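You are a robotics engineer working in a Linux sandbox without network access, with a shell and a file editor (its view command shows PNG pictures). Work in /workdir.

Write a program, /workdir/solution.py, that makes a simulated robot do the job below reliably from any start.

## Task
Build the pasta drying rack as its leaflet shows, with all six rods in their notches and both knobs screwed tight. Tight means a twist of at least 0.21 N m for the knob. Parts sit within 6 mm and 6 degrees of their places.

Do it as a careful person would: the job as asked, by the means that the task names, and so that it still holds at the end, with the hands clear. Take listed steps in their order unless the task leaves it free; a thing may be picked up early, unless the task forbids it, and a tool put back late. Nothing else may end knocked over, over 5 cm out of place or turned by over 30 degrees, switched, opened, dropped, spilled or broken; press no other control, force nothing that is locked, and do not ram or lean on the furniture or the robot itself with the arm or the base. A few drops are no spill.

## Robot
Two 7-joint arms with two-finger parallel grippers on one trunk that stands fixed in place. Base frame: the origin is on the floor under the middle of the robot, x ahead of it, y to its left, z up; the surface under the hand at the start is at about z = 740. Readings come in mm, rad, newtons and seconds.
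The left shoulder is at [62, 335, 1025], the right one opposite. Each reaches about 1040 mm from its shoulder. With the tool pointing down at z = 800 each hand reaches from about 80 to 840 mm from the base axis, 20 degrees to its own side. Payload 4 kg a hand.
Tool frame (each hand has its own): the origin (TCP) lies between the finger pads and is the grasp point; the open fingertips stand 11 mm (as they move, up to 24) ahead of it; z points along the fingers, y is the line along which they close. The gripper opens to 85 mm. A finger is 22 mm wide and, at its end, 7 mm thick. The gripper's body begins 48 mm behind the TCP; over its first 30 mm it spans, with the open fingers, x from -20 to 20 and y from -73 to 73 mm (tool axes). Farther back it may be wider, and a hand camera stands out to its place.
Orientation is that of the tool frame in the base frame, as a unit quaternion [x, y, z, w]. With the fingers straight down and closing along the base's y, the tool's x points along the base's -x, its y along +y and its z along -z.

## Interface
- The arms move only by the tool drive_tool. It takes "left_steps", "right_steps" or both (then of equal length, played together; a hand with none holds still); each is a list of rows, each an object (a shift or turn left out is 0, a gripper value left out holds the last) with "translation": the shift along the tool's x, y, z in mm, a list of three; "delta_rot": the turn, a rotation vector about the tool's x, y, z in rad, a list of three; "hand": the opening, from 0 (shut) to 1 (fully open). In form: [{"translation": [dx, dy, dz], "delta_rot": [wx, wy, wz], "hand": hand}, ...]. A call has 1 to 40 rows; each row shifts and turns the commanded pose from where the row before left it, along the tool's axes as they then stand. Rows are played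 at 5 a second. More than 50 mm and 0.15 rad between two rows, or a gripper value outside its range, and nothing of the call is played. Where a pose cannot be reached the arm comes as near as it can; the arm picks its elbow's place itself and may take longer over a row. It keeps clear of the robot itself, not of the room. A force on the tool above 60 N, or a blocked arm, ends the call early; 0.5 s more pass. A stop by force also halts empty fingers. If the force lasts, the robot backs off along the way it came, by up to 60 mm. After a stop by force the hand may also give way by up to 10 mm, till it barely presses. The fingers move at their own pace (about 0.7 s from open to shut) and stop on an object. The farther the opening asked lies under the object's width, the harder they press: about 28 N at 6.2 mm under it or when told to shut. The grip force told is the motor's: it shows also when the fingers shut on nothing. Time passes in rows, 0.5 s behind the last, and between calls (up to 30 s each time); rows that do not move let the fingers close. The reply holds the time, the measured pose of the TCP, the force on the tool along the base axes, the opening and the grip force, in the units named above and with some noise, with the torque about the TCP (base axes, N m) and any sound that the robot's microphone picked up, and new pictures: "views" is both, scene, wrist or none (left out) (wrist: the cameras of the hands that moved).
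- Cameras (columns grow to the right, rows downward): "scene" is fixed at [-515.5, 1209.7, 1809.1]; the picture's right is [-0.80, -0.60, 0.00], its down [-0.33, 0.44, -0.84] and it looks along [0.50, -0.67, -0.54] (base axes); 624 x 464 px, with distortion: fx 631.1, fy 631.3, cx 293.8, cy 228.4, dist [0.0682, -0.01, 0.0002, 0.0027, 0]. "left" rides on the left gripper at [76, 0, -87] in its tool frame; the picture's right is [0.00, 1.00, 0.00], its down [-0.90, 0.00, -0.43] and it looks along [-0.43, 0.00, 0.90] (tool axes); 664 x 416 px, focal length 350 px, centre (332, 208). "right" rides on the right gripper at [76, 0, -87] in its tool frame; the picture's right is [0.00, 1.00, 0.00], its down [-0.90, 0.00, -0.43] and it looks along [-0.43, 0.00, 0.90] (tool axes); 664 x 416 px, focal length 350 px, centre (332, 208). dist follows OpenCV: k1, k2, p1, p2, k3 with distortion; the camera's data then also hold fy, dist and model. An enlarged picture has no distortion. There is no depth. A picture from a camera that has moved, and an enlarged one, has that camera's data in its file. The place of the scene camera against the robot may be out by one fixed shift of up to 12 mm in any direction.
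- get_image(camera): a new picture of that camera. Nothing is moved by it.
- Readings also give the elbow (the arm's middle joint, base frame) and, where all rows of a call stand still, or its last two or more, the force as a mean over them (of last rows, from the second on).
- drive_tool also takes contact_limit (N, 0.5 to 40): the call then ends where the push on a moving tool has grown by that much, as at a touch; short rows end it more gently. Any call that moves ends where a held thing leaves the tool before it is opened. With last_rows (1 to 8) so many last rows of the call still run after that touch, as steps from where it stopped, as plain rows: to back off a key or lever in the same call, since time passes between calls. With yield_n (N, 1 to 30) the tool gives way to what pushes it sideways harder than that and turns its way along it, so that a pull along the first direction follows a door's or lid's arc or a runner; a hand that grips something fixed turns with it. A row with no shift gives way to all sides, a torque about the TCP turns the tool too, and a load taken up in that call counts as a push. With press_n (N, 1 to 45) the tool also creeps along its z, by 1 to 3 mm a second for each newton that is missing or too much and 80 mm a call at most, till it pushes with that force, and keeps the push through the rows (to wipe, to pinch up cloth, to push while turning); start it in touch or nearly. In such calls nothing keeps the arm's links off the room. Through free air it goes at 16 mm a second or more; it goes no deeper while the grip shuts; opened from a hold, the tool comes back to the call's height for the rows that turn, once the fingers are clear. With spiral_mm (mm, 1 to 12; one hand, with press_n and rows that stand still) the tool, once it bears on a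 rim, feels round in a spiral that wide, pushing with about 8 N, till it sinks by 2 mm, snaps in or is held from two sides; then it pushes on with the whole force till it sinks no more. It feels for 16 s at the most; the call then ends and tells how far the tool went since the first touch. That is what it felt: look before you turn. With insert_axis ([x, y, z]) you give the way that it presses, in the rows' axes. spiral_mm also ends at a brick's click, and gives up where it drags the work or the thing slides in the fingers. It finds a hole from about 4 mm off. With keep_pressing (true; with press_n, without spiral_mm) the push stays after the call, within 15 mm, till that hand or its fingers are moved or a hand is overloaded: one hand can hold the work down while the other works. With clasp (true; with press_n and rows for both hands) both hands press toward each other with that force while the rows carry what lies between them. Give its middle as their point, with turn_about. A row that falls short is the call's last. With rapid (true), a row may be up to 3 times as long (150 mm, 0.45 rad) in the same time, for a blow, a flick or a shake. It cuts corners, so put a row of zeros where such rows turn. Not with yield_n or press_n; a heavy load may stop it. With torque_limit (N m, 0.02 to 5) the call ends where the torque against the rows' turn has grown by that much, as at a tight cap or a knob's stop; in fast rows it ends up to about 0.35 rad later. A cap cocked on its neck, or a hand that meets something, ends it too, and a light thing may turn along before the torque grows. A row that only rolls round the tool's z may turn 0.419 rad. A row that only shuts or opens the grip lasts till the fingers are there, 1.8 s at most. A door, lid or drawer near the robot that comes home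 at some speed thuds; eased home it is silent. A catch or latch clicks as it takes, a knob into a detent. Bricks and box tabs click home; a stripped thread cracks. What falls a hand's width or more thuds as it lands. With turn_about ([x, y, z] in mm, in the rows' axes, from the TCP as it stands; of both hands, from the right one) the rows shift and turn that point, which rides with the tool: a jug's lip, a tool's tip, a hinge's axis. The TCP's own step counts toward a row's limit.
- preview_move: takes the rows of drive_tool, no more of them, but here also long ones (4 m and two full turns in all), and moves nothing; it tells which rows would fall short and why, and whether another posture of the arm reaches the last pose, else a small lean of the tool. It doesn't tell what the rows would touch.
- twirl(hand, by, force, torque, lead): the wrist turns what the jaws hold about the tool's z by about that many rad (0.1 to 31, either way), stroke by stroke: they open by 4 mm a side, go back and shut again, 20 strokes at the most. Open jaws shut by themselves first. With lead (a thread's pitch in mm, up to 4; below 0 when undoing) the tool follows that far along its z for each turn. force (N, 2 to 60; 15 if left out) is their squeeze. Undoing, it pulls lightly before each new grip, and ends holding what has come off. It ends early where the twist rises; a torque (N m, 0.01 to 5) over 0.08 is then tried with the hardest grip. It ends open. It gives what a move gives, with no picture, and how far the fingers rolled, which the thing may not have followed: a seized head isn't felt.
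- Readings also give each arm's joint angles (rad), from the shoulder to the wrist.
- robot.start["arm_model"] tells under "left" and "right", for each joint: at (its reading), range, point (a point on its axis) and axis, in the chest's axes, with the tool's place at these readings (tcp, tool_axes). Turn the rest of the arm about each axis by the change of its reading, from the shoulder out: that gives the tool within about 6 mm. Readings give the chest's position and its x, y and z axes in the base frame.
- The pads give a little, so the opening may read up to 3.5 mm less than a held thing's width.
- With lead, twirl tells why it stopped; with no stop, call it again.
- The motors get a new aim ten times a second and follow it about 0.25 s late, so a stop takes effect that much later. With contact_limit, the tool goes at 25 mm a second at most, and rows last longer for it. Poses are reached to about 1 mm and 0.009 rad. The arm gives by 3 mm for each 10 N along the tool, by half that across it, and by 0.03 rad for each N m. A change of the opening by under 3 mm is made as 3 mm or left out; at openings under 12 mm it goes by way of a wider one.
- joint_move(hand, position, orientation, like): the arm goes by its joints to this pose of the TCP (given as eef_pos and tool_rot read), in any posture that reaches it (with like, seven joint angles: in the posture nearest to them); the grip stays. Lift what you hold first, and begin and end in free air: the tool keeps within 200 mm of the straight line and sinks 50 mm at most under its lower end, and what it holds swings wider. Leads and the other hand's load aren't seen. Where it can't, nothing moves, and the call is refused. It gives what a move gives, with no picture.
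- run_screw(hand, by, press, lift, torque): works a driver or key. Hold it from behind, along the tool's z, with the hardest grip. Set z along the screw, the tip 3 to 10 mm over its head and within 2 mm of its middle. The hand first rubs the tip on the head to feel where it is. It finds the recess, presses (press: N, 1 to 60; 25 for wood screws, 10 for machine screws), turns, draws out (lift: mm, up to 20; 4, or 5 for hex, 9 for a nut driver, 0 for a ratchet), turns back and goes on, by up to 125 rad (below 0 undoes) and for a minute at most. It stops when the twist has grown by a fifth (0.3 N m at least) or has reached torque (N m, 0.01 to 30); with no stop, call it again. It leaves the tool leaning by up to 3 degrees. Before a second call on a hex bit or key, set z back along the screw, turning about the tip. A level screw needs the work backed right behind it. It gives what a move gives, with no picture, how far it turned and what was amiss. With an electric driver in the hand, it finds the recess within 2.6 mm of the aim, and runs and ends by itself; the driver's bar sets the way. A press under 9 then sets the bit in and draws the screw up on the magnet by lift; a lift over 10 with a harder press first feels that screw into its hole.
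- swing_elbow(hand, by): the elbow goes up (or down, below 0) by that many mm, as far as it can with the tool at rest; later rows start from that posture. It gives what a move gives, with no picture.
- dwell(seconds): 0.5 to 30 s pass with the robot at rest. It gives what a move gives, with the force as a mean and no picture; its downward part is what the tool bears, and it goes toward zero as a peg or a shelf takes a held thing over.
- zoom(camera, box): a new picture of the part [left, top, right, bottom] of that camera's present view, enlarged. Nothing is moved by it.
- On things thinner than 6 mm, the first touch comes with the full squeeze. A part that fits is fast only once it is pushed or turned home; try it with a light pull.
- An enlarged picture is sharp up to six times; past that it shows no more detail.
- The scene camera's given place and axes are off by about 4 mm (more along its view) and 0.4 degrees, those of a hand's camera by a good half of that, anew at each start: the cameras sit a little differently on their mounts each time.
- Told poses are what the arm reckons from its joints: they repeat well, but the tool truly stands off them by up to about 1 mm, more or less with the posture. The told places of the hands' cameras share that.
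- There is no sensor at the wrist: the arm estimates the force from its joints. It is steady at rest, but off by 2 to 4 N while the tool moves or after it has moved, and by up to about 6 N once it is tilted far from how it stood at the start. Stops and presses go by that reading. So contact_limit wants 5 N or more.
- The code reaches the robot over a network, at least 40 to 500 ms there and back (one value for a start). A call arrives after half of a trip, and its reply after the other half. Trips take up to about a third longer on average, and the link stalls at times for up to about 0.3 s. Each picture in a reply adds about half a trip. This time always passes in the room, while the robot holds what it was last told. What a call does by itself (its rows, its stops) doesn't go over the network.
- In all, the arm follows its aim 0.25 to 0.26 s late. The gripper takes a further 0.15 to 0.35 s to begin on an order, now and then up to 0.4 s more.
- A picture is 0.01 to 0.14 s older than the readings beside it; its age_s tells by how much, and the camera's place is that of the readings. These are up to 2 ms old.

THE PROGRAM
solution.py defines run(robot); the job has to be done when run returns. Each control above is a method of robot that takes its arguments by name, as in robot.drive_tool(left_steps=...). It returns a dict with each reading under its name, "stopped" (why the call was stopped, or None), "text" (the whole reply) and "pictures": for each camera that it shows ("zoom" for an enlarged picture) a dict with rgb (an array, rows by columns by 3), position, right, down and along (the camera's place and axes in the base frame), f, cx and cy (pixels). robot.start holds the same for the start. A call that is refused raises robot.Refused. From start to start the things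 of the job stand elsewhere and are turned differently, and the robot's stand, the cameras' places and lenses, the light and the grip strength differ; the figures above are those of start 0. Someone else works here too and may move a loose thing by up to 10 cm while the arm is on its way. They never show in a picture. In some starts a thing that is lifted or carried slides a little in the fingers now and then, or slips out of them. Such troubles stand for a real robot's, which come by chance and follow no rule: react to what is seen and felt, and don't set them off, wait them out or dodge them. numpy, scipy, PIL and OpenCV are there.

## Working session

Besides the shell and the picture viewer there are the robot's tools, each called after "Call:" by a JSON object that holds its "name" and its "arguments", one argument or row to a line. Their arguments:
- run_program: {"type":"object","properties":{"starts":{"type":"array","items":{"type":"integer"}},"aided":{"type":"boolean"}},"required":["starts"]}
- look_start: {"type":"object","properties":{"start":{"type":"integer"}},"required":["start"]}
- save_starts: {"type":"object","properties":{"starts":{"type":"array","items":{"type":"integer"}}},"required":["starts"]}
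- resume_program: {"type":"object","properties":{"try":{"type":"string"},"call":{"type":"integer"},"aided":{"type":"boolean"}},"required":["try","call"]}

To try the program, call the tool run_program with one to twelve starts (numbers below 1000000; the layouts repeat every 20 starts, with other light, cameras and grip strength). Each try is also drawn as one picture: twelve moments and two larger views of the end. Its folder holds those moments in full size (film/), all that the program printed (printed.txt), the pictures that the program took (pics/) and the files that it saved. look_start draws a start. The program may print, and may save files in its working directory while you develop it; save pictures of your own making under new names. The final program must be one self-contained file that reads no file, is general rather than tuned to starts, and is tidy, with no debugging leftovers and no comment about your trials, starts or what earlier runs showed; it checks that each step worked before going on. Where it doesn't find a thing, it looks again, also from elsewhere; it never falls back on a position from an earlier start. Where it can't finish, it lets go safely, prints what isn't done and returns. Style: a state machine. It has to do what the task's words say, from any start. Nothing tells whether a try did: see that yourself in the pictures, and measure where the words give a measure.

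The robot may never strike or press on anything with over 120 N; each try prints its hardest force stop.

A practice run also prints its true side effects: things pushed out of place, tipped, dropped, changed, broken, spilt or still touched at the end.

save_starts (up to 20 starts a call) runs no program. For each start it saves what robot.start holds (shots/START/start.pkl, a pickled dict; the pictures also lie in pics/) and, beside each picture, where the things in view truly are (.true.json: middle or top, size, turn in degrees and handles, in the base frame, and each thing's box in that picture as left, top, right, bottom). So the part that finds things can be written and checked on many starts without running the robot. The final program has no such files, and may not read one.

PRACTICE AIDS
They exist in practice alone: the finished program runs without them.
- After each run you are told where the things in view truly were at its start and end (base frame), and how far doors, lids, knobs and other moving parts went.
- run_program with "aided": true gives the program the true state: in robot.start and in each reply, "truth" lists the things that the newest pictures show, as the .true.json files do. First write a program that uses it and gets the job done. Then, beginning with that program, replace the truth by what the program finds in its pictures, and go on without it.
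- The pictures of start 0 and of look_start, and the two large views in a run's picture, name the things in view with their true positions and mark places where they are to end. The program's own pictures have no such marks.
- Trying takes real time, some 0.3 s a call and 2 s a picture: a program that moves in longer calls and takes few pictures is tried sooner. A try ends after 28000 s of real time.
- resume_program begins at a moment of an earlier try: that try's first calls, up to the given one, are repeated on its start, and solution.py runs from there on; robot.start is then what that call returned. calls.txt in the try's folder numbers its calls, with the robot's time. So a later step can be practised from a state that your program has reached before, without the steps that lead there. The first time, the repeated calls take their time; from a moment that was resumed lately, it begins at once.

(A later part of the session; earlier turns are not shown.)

Call:
{"name": "run_program", "arguments": {
  "starts": [48,49,50,51,52,53,54,55],
  "aided": true
}}

```text
start 48: the program ran to its end; ended at 1937 s after 874 calls; force stops 0; side effects: none; picture: runs/020_start48/film.png
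truly, at the start (base frame, mm): rack base middle [394.0, 158.0, 767.0], turned 26.0 degrees; post middle [446.0, 355.0, 764.0], turned 90.0 degrees; notched arm middle [449.0, 485.0, 761.0], turned -90.0 degrees; keeper strip middle [507.0, -155.0, 763.0], turned -180.0 degrees; post middle [446.0, 417.0, 764.0], turned 90.0 degrees; notched arm middle [449.0, 549.0, 761.0], turned -90.0 degrees; keeper strip middle [552.0, -155.0, 763.0], turned -180.0 degrees; rod middle [278.0, -155.0, 764.0], turned -90.0 degrees; rod middle [315.0, -155.0, 764.0], turned -90.0 degrees; rod middle [352.0, -155.0, 764.0], turned -90.0 degrees; rod middle [389.0, -155.0, 764.0], turned -90.0 degrees; rod middle [426.0, -155.0, 764.0], turned -90.0 degrees; rod middle [463.0, -155.0, 764.0], turned -90.0 degrees; knob middle [258.0, 333.0, 760.0], turned 37.0 degrees; knob middle [266.0, 430.0, 760.0], turned 126.0 degrees; pasta rack leaflet middle [704.0, 218.0, 873.0], turned -96.0 degrees
truly, at the end (base frame, mm): rack base middle [394.0, 157.0, 767.0], turned 26.0 degrees; post middle [290.0, 107.0, 870.0], turned -154.0 degrees; notched arm middle [290.0, 107.0, 949.0], turned 27.0 degrees; keeper strip middle [497.0, 208.0, 965.0], turned -152.0 degrees; post middle [497.0, 208.0, 870.0], turned 27.0 degrees; notched arm middle [497.0, 208.0, 949.0], turned -152.0 degrees; keeper strip middle [290.0, 107.0, 965.0], turned 27.0 degrees; rod middle [422.0, 102.0, 953.0], turned 26.0 degrees; rod middle [349.0, 242.0, 953.0], turned -154.0 degrees; rod middle [440.0, 73.0, 953.0], turned 26.0 degrees; rod middle [381.0, 182.0, 953.0], turned -154.0 degrees; rod middle [407.0, 133.0, 953.0], turned 26.0 degrees; rod middle [364.0, 211.0, 953.0], turned 26.0 degrees; knob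 middle [290.0, 107.0, 980.0], turned 4.0 degrees; knob middle [497.0, 208.0, 980.0], turned 3.0 degrees
1937 The rack is built and both knobs are tight.

start 49: the program ran to its end; ended at 616 s after 305 calls; force stops 0; side effects: none; picture: runs/020_start49/film.png
truly, at the start (base frame, mm): rack base middle [399.0, 81.0, 767.0], turned -166.0 degrees; post middle [446.0, 305.0, 764.0], turned 90.0 degrees; notched arm middle [449.0, 435.0, 761.0], turned -90.0 degrees; keeper strip middle [484.0, -207.0, 763.0], turned 179.0 degrees; post middle [446.0, 367.0, 764.0], turned 90.0 degrees; notched arm middle [459.0, 547.0, 759.0], turned 72.0 degrees; keeper strip middle [529.0, -208.0, 763.0], turned 179.0 degrees; rod middle [255.0, -205.0, 764.0], turned -91.0 degrees; rod middle [292.0, -205.0, 764.0], turned -91.0 degrees; rod middle [329.0, -205.0, 764.0], turned -91.0 degrees; rod middle [366.0, -206.0, 764.0], turned -91.0 degrees; rod middle [403.0, -206.0, 764.0], turned -91.0 degrees; rod middle [440.0, -207.0, 764.0], turned -91.0 degrees; knob middle [256.0, 500.0, 760.0], turned -132.0 degrees; knob middle [296.0, 251.0, 755.0], turned 3.0 degrees; pasta rack leaflet middle [694.0, 45.0, 873.0], turned -87.0 degrees
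truly, at the end (base frame, mm): rack base middle [397.0, 81.0, 767.0], turned -167.0 degrees; post middle [285.0, 55.0, 870.0], turned -166.0 degrees; notched arm middle [449.0, 435.0, 761.0], turned -90.0 degrees; keeper strip middle [484.0, -207.0, 763.0], turned 179.0 degrees; post middle [509.0, 107.0, 870.0], turned 13.0 degrees; notched arm middle [459.0, 547.0, 759.0], turned 72.0 degrees; keeper strip middle [529.0, -208.0, 763.0], turned 179.0 degrees; rod middle [255.0, -205.0, 764.0], turned -91.0 degrees; rod middle [292.0, -205.0, 764.0], turned -91.0 degrees; rod middle [329.0, -205.0, 764.0], turned -91.0 degrees; rod middle [366.0, -206.0, 764.0], turned -91.0 degrees; rod middle [403.0, -206.0, 764.0], turned -91.0 degrees; rod middle [440.0, -207.0, 764.0], turned -91.0 degrees; knob middle [256.0, 500.0, 760.0], turned -132.0 degrees; knob middle [296.0, 251.0, 755.0], turned 3.0 degrees
358 CHOOSE: no loose post is in sight
431 CHOOSE: no loose post is in sight
514 CHOOSE: no loose post is in sight
592 CHOOSE: no loose post is in sight
616 Not done: post (1), notched arm (2), rod (6), keeper strip (2), knob (2)

start 50: the program ran to its end; ended at 357 s after 164 calls; force stops 0; side effects: none; picture: runs/020_start50/film.png
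truly, at the start (base frame, mm): rack base middle [436.0, 167.0, 767.0], turned -93.0 degrees; post middle [441.0, 373.0, 764.0], turned 93.0 degrees; notched arm middle [438.0, 503.0, 761.0], turned -87.0 degrees; keeper strip middle [498.0, -154.0, 763.0], turned 180.0 degrees; post middle [438.0, 435.0, 764.0], turned 93.0 degrees; notched arm middle [360.0, 591.0, 761.0], turned -84.0 degrees; keeper strip middle [543.0, -154.0, 763.0], turned 180.0 degrees; rod middle [269.0, -152.0, 764.0], turned -90.0 degrees; rod middle [306.0, -152.0, 764.0], turned -90.0 degrees; rod middle [343.0, -153.0, 764.0], turned -90.0 degrees; rod middle [380.0, -153.0, 764.0], turned -90.0 degrees; rod middle [417.0, -153.0, 764.0], turned -90.0 degrees; rod middle [454.0, -153.0, 764.0], turned -90.0 degrees; knob middle [270.0, 508.0, 760.0], turned -82.0 degrees; knob middle [292.0, 317.0, 755.0], turned -170.0 degrees; rod board middle [410.0, -153.0, 753.0], turned -90.0 degrees
truly, at the end (base frame, mm): rack base middle [408.0, 167.0, 767.0], turned -103.0 degrees; post middle [441.0, 373.0, 764.0], turned 93.0 degrees; notched arm middle [438.0, 503.0, 761.0], turned -87.0 degrees; keeper strip middle [498.0, -154.0, 763.0], turned 180.0 degrees; post middle [430.0, 54.0, 870.0], turned 86.0 degrees; notched arm middle [360.0, 591.0, 761.0], turned -84.0 degrees; keeper strip middle [543.0, -154.0, 763.0], turned 180.0 degrees; rod middle [269.0, -152.0, 764.0], turned -90.0 degrees; rod middle [380.0, -153.0, 764.0], turned -90.0 degrees; rod middle [417.0, -153.0, 764.0], turned -90.0 degrees; rod middle [454.0, -153.0, 764.0], turned -90.0 degrees
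193 PICK: the post slipped out of the left hand
337 ALIGN: the base is not where it was
339 LAY_DOWN: a pose is out of the left arm's reach
342 LAY_DOWN: a pose is out of the left arm's reach
344 LAY_DOWN: a pose is out of the left arm's reach
346 LAY_DOWN: a pose is out of the left arm's reach
357 Not done: post (2), notched arm (2), rod (6), keeper strip (2), knob (2)

start 51: the program ran to its end; ended at 1995 s after 991 calls; force stops 0; side effects: none; picture: runs/020_start51/film.png
truly, at the start (base frame, mm): rack base middle [392.0, 199.0, 767.0], turned -13.0 degrees; post middle [443.0, 367.0, 764.0], turned 90.0 degrees; notched arm middle [447.0, 497.0, 761.0], turned -90.0 degrees; keeper strip middle [488.0, -187.0, 763.0], turned -180.0 degrees; post middle [444.0, 429.0, 764.0], turned 90.0 degrees; notched arm middle [447.0, 561.0, 761.0], turned -90.0 degrees; keeper strip middle [533.0, -187.0, 763.0], turned -180.0 degrees; rod middle [259.0, -189.0, 764.0], turned -90.0 degrees; rod middle [296.0, -189.0, 764.0], turned -90.0 degrees; rod middle [333.0, -188.0, 764.0], turned -90.0 degrees; rod middle [370.0, -188.0, 764.0], turned -90.0 degrees; rod middle [407.0, -188.0, 764.0], turned -90.0 degrees; rod middle [444.0, -188.0, 764.0], turned -90.0 degrees; knob middle [231.0, 520.0, 755.0], turned 80.0 degrees; knob middle [253.0, 414.0, 760.0], turned 7.0 degrees; pasta rack leaflet middle [738.0, 128.0, 873.0], turned -77.0 degrees
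truly, at the end (base frame, mm): rack base middle [392.0, 199.0, 767.0], turned -13.0 degrees; post middle [280.0, 225.0, 870.0], turned 168.0 degrees; notched arm middle [504.0, 174.0, 949.0], turned 168.0 degrees; keeper strip middle [504.0, 174.0, 965.0], turned 168.0 degrees; post middle [504.0, 174.0, 870.0], turned 167.0 degrees; notched arm middle [280.0, 225.0, 949.0], turned -11.0 degrees; keeper strip middle [280.0, 225.0, 965.0], turned -11.0 degrees; rod middle [413.0, 293.0, 953.0], turned -13.0 degrees; rod middle [374.0, 105.0, 953.0], turned -13.0 degrees; rod middle [398.0, 227.0, 953.0], turned -13.0 degrees; rod middle [405.0, 260.0, 953.0], turned -13.0 degrees; rod middle [380.0, 139.0, 953.0], turned -13.0 degrees; rod middle [386.0, 172.0, 953.0], turned 167.0 degrees; knob middle [280.0, 225.0, 980.0], turned -36.0 degrees; knob middle [504.0, 174.0, 980.0], turned 9.0 degrees
968 CHOOSE: no keeper strip can be gripped so that it reaches its place
1995 The rack is built and both knobs are tight.

start 52: the program ran to its end; ended at 1853 s after 997 calls; force stops 0; side effects: none; picture: runs/020_start52/film.png
truly, at the start (base frame, mm): rack base middle [413.0, 86.0, 767.0], turned -97.0 degrees; post middle [446.0, 305.0, 764.0], turned 90.0 degrees; notched arm middle [449.0, 435.0, 761.0], turned -90.0 degrees; keeper strip middle [505.0, -214.0, 763.0], turned -180.0 degrees; post middle [446.0, 367.0, 764.0], turned 90.0 degrees; notched arm middle [380.0, 546.0, 759.0], turned -75.0 degrees; keeper strip middle [550.0, -213.0, 763.0], turned -180.0 degrees; rod middle [276.0, -215.0, 764.0], turned -90.0 degrees; rod middle [313.0, -215.0, 764.0], turned -90.0 degrees; rod middle [350.0, -215.0, 764.0],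 turned -90.0 degrees; rod middle [387.0, -214.0, 764.0], turned -90.0 degrees; rod middle [424.0, -214.0, 764.0], turned -90.0 degrees; rod middle [461.0, -214.0, 764.0], turned -90.0 degrees; knob middle [228.0, 422.0, 755.0], turned 103.0 degrees; knob middle [301.0, 298.0, 760.0], turned -95.0 degrees; rod board middle [417.0, -214.0, 753.0], turned -90.0 degrees
truly, at the end (base frame, mm): rack base middle [413.0, 88.0, 767.0], turned -96.0 degrees; post middle [426.0, 203.0, 870.0], turned -95.0 degrees; notched arm middle [426.0, 203.0, 949.0], turned -95.0 degrees; keeper strip middle [400.0, -26.0, 965.0], turned 84.0 degrees; post middle [400.0, -26.0, 870.0], turned 83.0 degrees; notched arm middle [400.0, -26.0, 949.0], turned 84.0 degrees; keeper strip middle [427.0, 203.0, 965.0], turned -95.0 degrees; rod middle [476.0, 84.0, 953.0], turned 84.0 degrees; rod middle [352.0, 94.0, 953.0], turned -97.0 degrees; rod middle [318.0, 97.0, 953.0], turned 84.0 degrees; rod middle [509.0, 79.0, 953.0], turned 84.0 degrees; rod middle [442.0, 87.0, 953.0], turned -96.0 degrees; rod middle [386.0, 92.0, 953.0], turned 84.0 degrees; knob middle [426.0, 203.0, 980.0], turned 61.0 degrees; knob middle [400.0, -26.0, 980.0], turned -74.0 degrees
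349 PICK: the notched arm can't be made out in the hand
1853 The rack is built and both knobs are tight.

start 53: the program ran to its end; ended at 1838 s after 937 calls; force stops 0; side effects: none; picture: runs/020_start53/film.png
truly, at the start (base frame, mm): rack base middle [404.0, 86.0, 767.0], turned -110.0 degrees; post middle [437.0, 329.0, 764.0], turned 92.0 degrees; notched arm middle [436.0, 459.0, 761.0], turned -88.0 degrees; keeper strip middle [495.0, -244.0, 763.0], turned 175.0 degrees; post middle [435.0, 391.0, 764.0], turned 92.0 degrees; notched arm middle [433.0, 523.0, 761.0], turned -88.0 degrees; keeper strip middle [540.0, -248.0, 763.0], turned 175.0 degrees; rod middle [267.0, -223.0, 764.0], turned -95.0 degrees; rod middle [304.0, -226.0, 764.0], turned -95.0 degrees; rod middle [341.0, -230.0, 764.0], turned -95.0 degrees; rod middle [378.0, -233.0, 764.0], turned -95.0 degrees; rod middle [415.0, -237.0, 764.0], turned -95.0 degrees; rod middle [451.0, -240.0, 764.0], turned -95.0 degrees; knob middle [280.0, 521.0, 760.0], turned -60.0 degrees; knob middle [257.0, 402.0, 760.0], turned 136.0 degrees; rod board middle [408.0, -236.0, 753.0], turned -95.0 degrees
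truly, at the end (base frame, mm): rack base middle [404.0, 86.0, 767.0], turned -110.0 degrees; post middle [444.0, 194.0, 870.0], turned -109.0 degrees; notched arm middle [444.0, 194.0, 949.0], turned -108.0 degrees; keeper strip middle [364.0, -22.0, 965.0], turned 70.0 degrees; post middle [364.0, -22.0, 870.0], turned 69.0 degrees; notched arm middle [364.0, -22.0, 949.0], turned 71.0 degrees; keeper strip middle [444.0, 194.0, 965.0], turned -109.0 degrees; rod middle [313.0, 117.0, 953.0], turned -110.0 degrees; rod middle [494.0, 54.0, 953.0], turned 70.0 degrees; rod middle [345.0, 105.0, 953.0], turned -110.0 degrees; rod middle [431.0, 78.0, 953.0], turned -110.0 degrees; rod middle [463.0, 66.0, 953.0], turned -110.0 degrees; rod middle [378.0, 95.0, 953.0], turned 70.0 degrees; knob middle [364.0, -22.0, 980.0], turned -178.0 degrees; knob middle [444.0, 194.0, 980.0], turned -43.0 degrees
258 CHECK: the base is not where it was
1838 The rack is built and both knobs are tight.

start 54: the program ran to its end; ended at 1945 s after 1075 calls; force stops 0; side effects: none; picture: runs/020_start54/film.png
truly, at the start (base frame, mm): rack base middle [378.0, 98.0, 767.0], turned -178.0 degrees; post middle [422.0, 343.0, 764.0], turned 89.0 degrees; notched arm middle [375.0, 468.0, 761.0], turned -80.0 degrees; keeper strip middle [491.0, -177.0, 763.0], turned 177.0 degrees; post middle [424.0, 405.0, 764.0], turned 89.0 degrees; notched arm middle [430.0, 537.0, 761.0], turned -91.0 degrees; keeper strip middle [536.0, -179.0, 763.0], turned 177.0 degrees; rod middle [262.0, -167.0, 764.0], turned -93.0 degrees; rod middle [299.0, -168.0, 764.0], turned -93.0 degrees; rod middle [336.0, -170.0, 764.0], turned -93.0 degrees; rod middle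 [373.0, -172.0, 764.0], turned -93.0 degrees; rod middle [410.0, -173.0, 764.0], turned -93.0 degrees; rod middle [447.0, -175.0, 764.0], turned -93.0 degrees; knob middle [281.0, 319.0, 760.0], turned -5.0 degrees; knob middle [262.0, 560.0, 760.0], turned -79.0 degrees; rod board middle [403.0, -173.0, 753.0], turned -93.0 degrees
truly, at the end (base frame, mm): rack base middle [379.0, 98.0, 767.0], turned -178.0 degrees; post middle [264.0, 94.0, 870.0], turned -178.0 degrees; notched arm middle [264.0, 94.0, 949.0], turned 3.0 degrees; keeper strip middle [263.0, 94.0, 965.0], turned 3.0 degrees; post middle [493.0, 103.0, 870.0], turned 3.0 degrees; notched arm middle [494.0, 103.0, 949.0], turned -176.0 degrees; keeper strip middle [494.0, 103.0, 965.0], turned -176.0 degrees; rod middle [384.0, 36.0, 953.0], turned -178.0 degrees; rod middle [375.0, 160.0, 953.0], turned 2.0 degrees; rod middle [383.0, 2.0, 953.0], turned -178.0 degrees; rod middle [373.0, 194.0, 953.0], turned 2.0 degrees; rod middle [382.0, 70.0, 953.0], turned -178.0 degrees; rod middle [377.0, 126.0, 953.0], turned 2.0 degrees; knob middle [264.0, 94.0, 980.0], turned -156.0 degrees; knob middle [493.0, 103.0, 980.0], turned -20.0 degrees
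1033 PICK: the keeper strip slipped out of the left hand
1945 The rack is built and both knobs are tight.

start 55: the program ran to its end; ended at 1608 s after 874 calls; force stops 0; side effects: none; picture: runs/020_start55/film.png
truly, at the start (base frame, mm): rack base middle [395.0, 171.0, 767.0], turned -16.0 degrees; post middle [446.0, 355.0, 764.0], turned 90.0 degrees; notched arm middle [449.0, 485.0, 761.0], turned -90.0 degrees; keeper strip middle [492.0, -157.0, 763.0], turned -176.0 degrees; post middle [446.0, 417.0, 764.0], turned 90.0 degrees; notched arm middle [449.0, 549.0, 761.0], turned -90.0 degrees; keeper strip middle [537.0, -154.0, 763.0], turned -176.0 degrees; rod middle [263.0, -171.0, 764.0], turned -86.0 degrees; rod middle [300.0, -169.0, 764.0], turned -86.0 degrees; rod middle [337.0, -166.0, 764.0], turned -86.0 degrees; rod middle [374.0, -164.0, 764.0], turned -86.0 degrees; rod middle [411.0, -162.0, 764.0], turned -86.0 degrees; rod middle [448.0, -160.0, 764.0], turned -86.0 degrees; knob middle [301.0, 550.0, 760.0], turned -45.0 degrees; knob middle [290.0, 461.0, 760.0], turned -149.0 degrees; rod board middle [404.0, -162.0, 753.0], turned -86.0 degrees
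truly, at the end (base frame, mm): rack base middle [395.0, 170.0, 767.0], turned -16.0 degrees; post middle [505.0, 138.0, 870.0], turned 163.0 degrees; notched arm middle [284.0, 203.0, 949.0], turned -15.0 degrees; keeper strip middle [284.0, 203.0, 965.0], turned -15.0 degrees; post middle [284.0, 203.0, 870.0], turned 165.0 degrees; notched arm middle [505.0, 138.0, 949.0], turned 165.0 degrees; keeper strip middle [505.0, 138.0, 965.0], turned 164.0 degrees; rod middle [369.0, 78.0, 953.0], turned -16.0 degrees; rod middle [420.0, 263.0, 953.0], turned -17.0 degrees; rod middle [410.0, 231.0, 953.0], turned -16.0 degrees; rod middle [377.0, 111.0, 953.0], turned -17.0 degrees; rod middle [402.0, 198.0, 953.0], turned -17.0 degrees; rod middle [386.0, 144.0, 953.0], turned -17.0 degrees; knob middle [505.0, 138.0, 980.0], turned 140.0 degrees; knob middle [284.0, 203.0, 980.0], turned 140.0 degrees
841 CHOOSE: no keeper strip can be gripped so that it reaches its place
1608 The rack is built and both knobs are tight.
```

```bash
cd /workdir; ls; ls dev; wc -l dev/p*_*.py; ls runs | tail -20
```

```text
__pycache__
dev
pics
runs
shots
solution.py
start0
build.sh
collect.py
data.py
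dbg.py
devhooks.py
exp1.py
geo.py
jobhooks.py
lay.py
lib0.py
m1.png
m2.png
mock.py
mont.py
ov.py
p1_geometry.py
p2_vision.py
p3_arm.py
p4_parts.py
p5_plan.py
p6_find.py
p7_job.py
patch.py
pre.py
rep.py
resume.sh
sv.py
t1.py
t10.py
t11.py
t12.py
t13.py
t14.py
t15.py
t16.py
t2.py
t3.py
t4.py
t5.py
t6.py
t7.py
t8.py
t9.py
world.py
x1.py
   290 dev/p1_geometry.py
   184 dev/p2_vision.py
   278 dev/p3_arm.py
   160 dev/p4_parts.py
   361 dev/p5_plan.py
   403 dev/p6_find.py
   411 dev/p7_job.py
  2087 total
017_start45
017_start46
017_start47
018_start40
018_start41
018_start42
018_start43
018_start44
018_start45
018_start46
018_start47
019_start46
020_start48
020_start49
020_start50
020_start51
020_start52
020_start53
020_start54
020_start55
```

```bash
cd /workdir; cat dev/p7_job.py
```

```text
# ----------------------------------------------------------------------------
# The job
# ----------------------------------------------------------------------------

TOUCH = 8.0
THREAD_PITCH = 1.0
TIGHT = 0.30
SEATED = (4.5, 4.0)
ON_STUD = (10.0, 12.0)
SCREWED_DOWN = 3.0
PATIENCE = 7
PECKS = [(0, 0), (1, 0), (-1, 0), (0, 1), (0, -1), (2, 0), (-2, 0), *rectangle(2.2, 2.2)]


class State(enum.Enum):
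    SURVEY = enum.auto()
    CHOOSE = enum.auto()
    APPROACH = enum.auto()
    PICK = enum.auto()
    LAY_DOWN = enum.auto()
    ALIGN = enum.auto()
    INSERT = enum.auto()
    SCREW = enum.auto()
    CHECK = enum.auto()
    REVIEW = enum.auto()
    RECOVER = enum.auto()
    FINISH = enum.auto()
    END = enum.auto()


def within(offset, limits):
    return all(each < limit for each, limit in zip(offset, limits))


class Job:
    """The state machine that builds the rack. Each state is a method that gives the next state."""

    def __init__(self, robot):
        self.robot = robot
        self.place = Workplace(robot)
        self.finder = Finder(self.place)
        self.plan = None
        self.way_out = None
        self.stale = False
        self.reviewed = 0
        self.progress, self.troubles, self.carries, self.alignments = 0, 0, 0, 0

    def run(self, state=State.SURVEY):
        while state is not State.END:
            try:
                state = getattr(self, state.name.lower())()
            except (Trouble, self.robot.Refused) as trouble:
                print(f"{state.name}: {trouble}")
                self.troubles += 1
                if state is State.FINISH:
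                    state = State.END
                else:
                    state = State.RECOVER if self.troubles < PATIENCE + 2 else State.FINISH
        self.report()

    def report(self):
        left = Counter(slot.kind.name for slot in self.place.slots if not slot.done)
        if left:
            print("Not done:", ", ".join(f"{name} ({count})" for name, count in left.items()))
        else:
            print("The rack is built and both knobs are tight.")

    # Looking

    def look_twice(self, hand, part):
        """Pictures of a part from here and from a little to the side, where the hand then stays."""
        views = [hand.look(part.corners)]
        for side in (65, -65, 35, -35):
            aside = shift(z=15) @ hand.tool @ shift(40 if part.kind is RODS else 0, side)
            if self.place.within_reach(hand, aside):
                hand.drive(aside)
                return views + [hand.look(part.corners)]
        return views

    def find_load(self, hand, view):
        """The held part's pose in the hand, or None. The pads fix it across; along them it may slide and swing."""
        load, best = hand.load, None
        shape, across = load.kind.shape, np.abs(load.pose[1, :3]) > 0.8
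        screens = [(body, inv(view.tool) @ pose) for body, pose in self.place.bodies()]
        for slack in (0.4, 3.0, 12.0):
            deviation = spread(np.where(across, 0.7, slack + shape.axis), np.where(across, slack, 0.5))
            if shape is KNOB:
                deviation = spread(0.6 + slack / 3, (1 + slack, 1 + slack, 4 + slack))
            fit = Fit([view.in_tool_frame()], shape, load.pose, deviation, screens)
            if not best or fit.support > best.support + 0.08:
                best = fit
        return best.pose if best.support > SEEN else None

    def measure_load(self, hand, view):
        pose = self.find_load(hand, view)
        hand.load.sure = pose is not None
        if pose is None:
            raise Trouble(f"the {hand.load.kind.name} can't be made out in the hand")
        hand.load.pose = pose

    def measure_height(self, hand, seat):
        """How high the held part's nose still stands over the seat."""
        load, pose = hand.load, self.find_load(hand, hand.look())
        load.pose = load.pose if pose is None else pose
        return apply(hand.tool @ load.pose, load.kind.nose)[:, 2].max() - apply(seat, load.kind.nose)[:, 2].max()

    def measure_supports(self, slot, views, mm):
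        """Bring the rack's model into line with what these views show of a slot's supports."""
        place, parts = self.place, self.place.supports(slot)
        if not parts:
            fit = Fit(views, BASE, place.base, spread((mm, mm, 0.5), (0.1, 0.1, mm / 3)), place.bodies()[1:])
            if fit.support < SEEN:
                raise Lost("the base is not where it was")
            place.move_rack(fit.pose @ inv(place.base))
        found = False
        for part in parts:
            main = part.kind is parts[0].kind
            deviation = spread((mm, mm, 0.7), (0.3, 0.3, 0.8)) if main else spread((1, 1, 0.4), (0.2, 0.2, 0.8))
            fit = Fit(views, part.kind.shape, part.pose, deviation, place.bodies(part))
            if main and fit.length > (3 if found else 1) * IN_SIGHT and fit.support < LIKELY:
                raise Lost(f"a {part.kind.name} of the rack is not where it was")
            if fit.support < LIKELY or (main and fit.length < IN_SIGHT):
                continue
            if main and not found:
                top = apply(inv(part.pose), (place.base @ slot.pose)[:3, 3]) * (part.kind is POSTS)
                place.move_rack(shift(*(apply(fit.pose, top) - apply(part.pose, top))))
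            part.pose, found = fit.pose, True
        return found or not parts

    # States

    def survey(self):
        if self.troubles >= PATIENCE:
            return State.FINISH
        self.finder.survey()
        self.stale = False
        return State.CHOOSE

    def choose(self):
        place = self.place
        if self.stale:
            return State.SURVEY
        done = sum(slot.done for slot in place.slots)
        if done > self.progress:
            self.progress, self.troubles, self.carries = done, 0, 0
        slots = place.open_slots()
        if self.reviewed < done and (not slots or (slots[0].kind is KEEPERS and len(slots) == 2)):
            return State.REVIEW
        if not slots:
            return State.FINISH
        self.carries += 1
        if self.carries > 3 * PATIENCE:
            return State.FINISH

        kind = slots[0].kind
        for part in [part for part in place.loose if part.kind is kind and not part.sure]:
            if not self.finder.inspect(part):
                place.loose.remove(part)
        parts = [part for part in place.loose if part.kind is kind]
        for part, slot in itertools.product(parts, slots):
            part.normalise()
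            if not slot.part and within(place.misfit(slot, part), ON_STUD if kind is KNOBS else SEATED):
                place.loose.remove(part)
                slot.part = part
                return State.CHOOSE
        if loose_knobs := [slot for slot in slots if slot.part]:
            self.plan = place.tightening_plan(loose_knobs[0])
        elif not parts:
            raise Lost(f"no loose {kind.name} is in sight")
        else:
            self.plan = place.direct_plan(parts, slots)
            for part in parts:
                self.plan = self.plan or place.regrasp_plan(part, slots)
        if not self.plan:
            for part in parts:
                part.failed, part.sure = (), False
            raise Trouble(f"no {kind.name} can be gripped so that it reaches its place")
        return State.APPROACH

    def approach(self):
        """Go to the part and see whether it and its neighbours still lie so that the grip will do."""
        place, part, pick = self.place, self.plan.part, self.plan.pick
        hand, kind = pick.hand, part.kind
        hand.grip(pick.grasp.opening)
        try:
            place.travel(hand, shift(*pick.door) @ part.pose @ pick.grasp.tool, pick.joints)
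        except Blocked:
            part.failed += ((hand, pick.grasp),)
            return State.CHOOSE
        views = self.look_twice(hand, part)
        fit = refit(views, part, place.screens(part))
        if fit.support < SEEN:
            raise Lost(f"the {kind.name} is not where it was")
        part.pose = nearest_twin(fit.pose, kind.twins, part.pose)
        part.normalise()
        for other in place.loose:
            if other.sure and other is not part and gap(other.pose, part.pose)[0] < 80:
                fit = Fit(views, other.kind.shape, other.pose, spread(2.0, 0.8), place.screens(other))
                if fit.merit() > SURE:
                    other.pose = fit.pose
        access = place.access(hand, pick.grasp, kind.shape, part.pose, LIFT, place.clutter(part))
        if not access or not within(gap(part.pose, pick.pose), (25, 15)):
            return State.CHOOSE
        self.plan.pick = access
        return State.PICK

    def pick(self):
        place, part, pick = self.place, self.plan.part, self.plan.pick
        hand, grasp = pick.hand, pick.grasp
        tool = pick.pose @ grasp.tool
        hand.drive(shift(*pick.door) @ tool)
        self.way_out = hand, hand.tool, grasp.opening
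        hand.descend(shift(*pick.door * 0.4) @ tool, [(0, 0, fingertip(grasp.opening))], unit(pick.door), 0.7)
        hand.drive(tool, 5, contact_limit=TOUCH)
        hand.rest()
        if gap(hand.tool, tool)[0] > 3.5:
            part.failed += ((hand, grasp),)
            raise Lost(f"the fingers met something on their way to the {part.kind.name}")
        hand.grip(0)
        hand.rest()
        if abs(hand.width - grasp.width) > 4:
            part.failed += ((hand, grasp),)
            raise Lost(f"the fingers missed the {part.kind.name}")
        if part in place.built:
            return State.SCREW

        place.loose.remove(part)
        hand.load, hand.load_width = Part(part.kind, inv(hand.tool) @ part.pose), hand.width
        hand.load.pose[1, 3] = 0.0
        self.way_out = hand, shift(z=LIFT) @ hand.tool, grasp.opening
        hand.nudge(LIFT * UP, 15)
        self.way_out, self.alignments = None, 0
        self.measure_load(hand, hand.look())
        return State.ALIGN if self.plan.slot else State.LAY_DOWN

    def lay_down(self):
        """Set the held part on a free place; from higher up and by feel alone if it may have swung in the fingers."""
        put = self.plan.put
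        hand, load = put.hand, put.hand.load
        if not load.sure:
            load.pose = inv(put.grasp.tool)
        self.place.travel(hand, shift(z=LIFT if load.sure else 2 * LIFT) @ put.pose @ inv(load.pose), put.joints)
        pose = self.find_load(hand, hand.look())
        load.pose = load.pose if pose is None else pose
        tool = put.pose @ inv(load.pose)
        self.way_out = hand, shift(z=LIFT) @ tool, put.grasp.opening
        if pose is not None:
            hand.drive(shift(z=LIFT if self.stale else 14) @ tool)
        hand.drive(shift(z=-4) @ tool, 3, contact_limit=TOUCH - 2)
        self.place.loose.append(self.let_go(put))
        return State.CHOOSE

    def let_go(self, access):
        """Ease off, open and leave; gives the part as it was left."""
        hand = access.hand
        hand.rest()
        if hand.force[2] > 4:
            hand.nudge(0.3 * (hand.force[2] - 2) * UP)
        part = Part(hand.load.kind, hand.tool @ hand.load.pose)
        hand.load = None
        self.way_out = hand, shift(*access.door) @ hand.tool, access.grasp.opening
        self.leave()
        return part

    def leave(self):
        """Go back into free air the way the hand came, with open fingers unless they hold a part."""
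        hand, tool, opening = self.way_out
        self.way_out = None
        if not hand.load:
            hand.grip(opening)
        hand.drive(tool, 15)

    def align(self):
        """Hold the part over its seat and measure both, from two places."""
        place, slot, put = self.place, self.plan.slot, self.plan.put
        hand, kind = put.hand, slot.kind
        self.alignments += 1
        seat = place.seat(slot, put.pose)
        place.travel(hand, shift(z=kind.hover) @ seat @ inv(hand.load.pose), put.joints)
        views = []
        for x, y, up in kind.sights:
            tool = shift(z=kind.hover + up) @ seat @ inv(hand.load.pose)
            tool = shift(*(x * unit(tool[:3, 0] * (1, 1, 0)) + y * tool[:3, 1])) @ tool
            if not place.within_reach(hand, tool, 1.0):
                tool = shift(z=kind.hover) @ seat @ inv(hand.load.pose) @ shift(y=np.sign(y) * 30)
            hand.drive(tool)
            views.append(hand.look())
            self.measure_load(hand, views[-1])
            found = self.measure_supports(slot, views, 4.0 - len(views))
            seat = place.seat(slot, seat)
        if not found:
            raise Lost(f"the place for the {kind.name} is not in sight")
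        grasp = replace(put.grasp, tool=inv(hand.load.pose))
        if not (within(gap(grasp.tool, put.grasp.tool), (3.5, 4.0))
                or place.access(hand, grasp, kind.shape, seat, kind.hover, place.clutter())):
            raise Trouble(f"the {kind.name} has slid too far in the fingers")
        hand.drive(shift(z=kind.hover + kind.sights[-1][2]) @ seat @ grasp.tool)
        return State.INSERT

    def insert(self):
        """Lower the part by feel; where it lands on a rim, try again a little to one side."""
        slot, put = self.plan.slot, self.plan.put
        hand, kind = put.hand, slot.kind
        seat = self.place.seat(slot, put.pose)
        for x, y in np.multiply(PECKS[:5] if self.alignments == 1 else PECKS, kind.play):
            tool = seat @ inv(hand.load.pose)
            self.way_out = hand, shift(z=kind.hover) @ tool, put.grasp.opening
            tool = shift(*x * np.cross(tool[:3, 1], UP) + y * tool[:3, 1]) @ tool
            hand.descend(shift(z=kind.entry + 3) @ tool, apply(hand.load.pose, kind.nose))
            hand.drive(shift(z=kind.stop) @ tool, kind.pace, contact_limit=TOUCH)
            height = self.measure_height(hand, seat)
            if height > kind.home and kind is POSTS:
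                hand.feel_in()
                height = self.measure_height(hand, seat)
            if height > kind.home:
                hand.nudge(max(kind.entry + 3 - height, 3) * UP, 8)
            elif kind is KNOBS:
                slot.part, slot.tight, hand.load = Part(kind, hand.tool @ hand.load.pose), False, None
                return State.SCREW
            else:
                slot.part = self.let_go(put)
                return State.CHECK
        self.leave()
        if self.alignments < 2:
            return State.ALIGN
        raise Trouble(f"the {kind.name} doesn't go in")

    def screw(self):
        """Turn the knob, which the fingers hold on its stud, till the twist rises with the knob down on the keeper."""
        place, slot, put = self.place, self.plan.slot, self.plan.put
        hand, knob = put.hand, slot.part
        seat = place.seat(slot)
        for _ in range(8):
            self.way_out = hand, shift(*put.door) @ hand.tool, KNOB_OPENING
            stopped = hand.twirl(3 * np.pi, TIGHT, THREAD_PITCH)
            fit = confirm([hand.look()], knob, place.screens(knob))
            if fit.support < LIKELY:
                place.loose.append(Part(KNOBS, knob.pose, sure=False))
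                slot.part = None
                raise Lost("the knob is not on its stud")
            knob.pose = fit.pose
            if stopped and knob.pose[2, 3] - seat[2, 3] < SCREWED_DOWN:
                slot.tight = True
                self.way_out = hand, shift(*put.door) @ hand.tool, KNOB_OPENING
                self.leave()
                return State.CHECK
            hand.nudge(knob.pose[:3, 3] - (hand.tool @ inv(put.grasp.tool))[:3, 3])
            if stopped:
                hand.twirl(-2 * np.pi, TIGHT, -THREAD_PITCH)
        raise Trouble("the knob doesn't come tight")

    def check(self):
        place, slot = self.place, self.plan.slot
        hand, part = self.plan.put.hand, slot.part
        views = self.look_twice(hand, part)
        fit = confirm(views, part, place.screens(part))
        if fit.support > SEEN:
            part.pose = fit.pose
            part.normalise()
            self.measure_supports(slot, views, 2.0)
        if fit.support < SEEN or not within(place.misfit(slot, part), SEATED):
            slot.part, part.sure = None, False
            place.loose.append(part)
        return State.CHOOSE

    def review(self):
        """Look over the top of the rack: is everything still in its seat?"""
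        place = self.place
        tops = [slot for slot in place.slots if slot.part and slot.kind in (RODS, KEEPERS, KNOBS)]
        views = self.finder.close_views(np.vstack([slot.part.corners for slot in tops]), 330)
        for slot in tops:
            part = slot.part
            fit = confirm(views, part, place.screens(part))
            seen = Part(part.kind, fit.pose)
            if not place.bears(slot) and (fit.support < LIKELY or not within(place.misfit(slot, seen), (5, 5))):
                slot.part, part.sure = None, False
                place.loose.append(part)
        self.reviewed = len(tops) + 4
        return State.CHOOSE

    def recover(self):
        """Get clear of the work, lay back what the hand holds, and look at everything anew."""
        self.stale = True
        for hand in self.place.hands:
            hand.still = False
            with contextlib.suppress(Lost):
                hand.rest()
        if self.way_out:
            self.leave()
        if self.plan and self.plan.pick.hand.load:
            self.plan.put, self.plan.slot = self.plan.pick, None
            return State.LAY_DOWN
        return State.SURVEY

    def finish(self):
        """Set down what is still held, by feel, and stand both arms clear."""
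        if self.way_out:
            self.leave()
        for hand in self.place.hands:
            if hand.load:
                hand.nudge((TABLE_Z - hand.tool[2, 3]) * UP, 5, contact_limit=TOUCH)
                self.let_go(self.plan.pick)
        for hand in self.place.hands:
            self.place.park(hand)
        return State.END


def run(robot):
    Job(robot).run()
```

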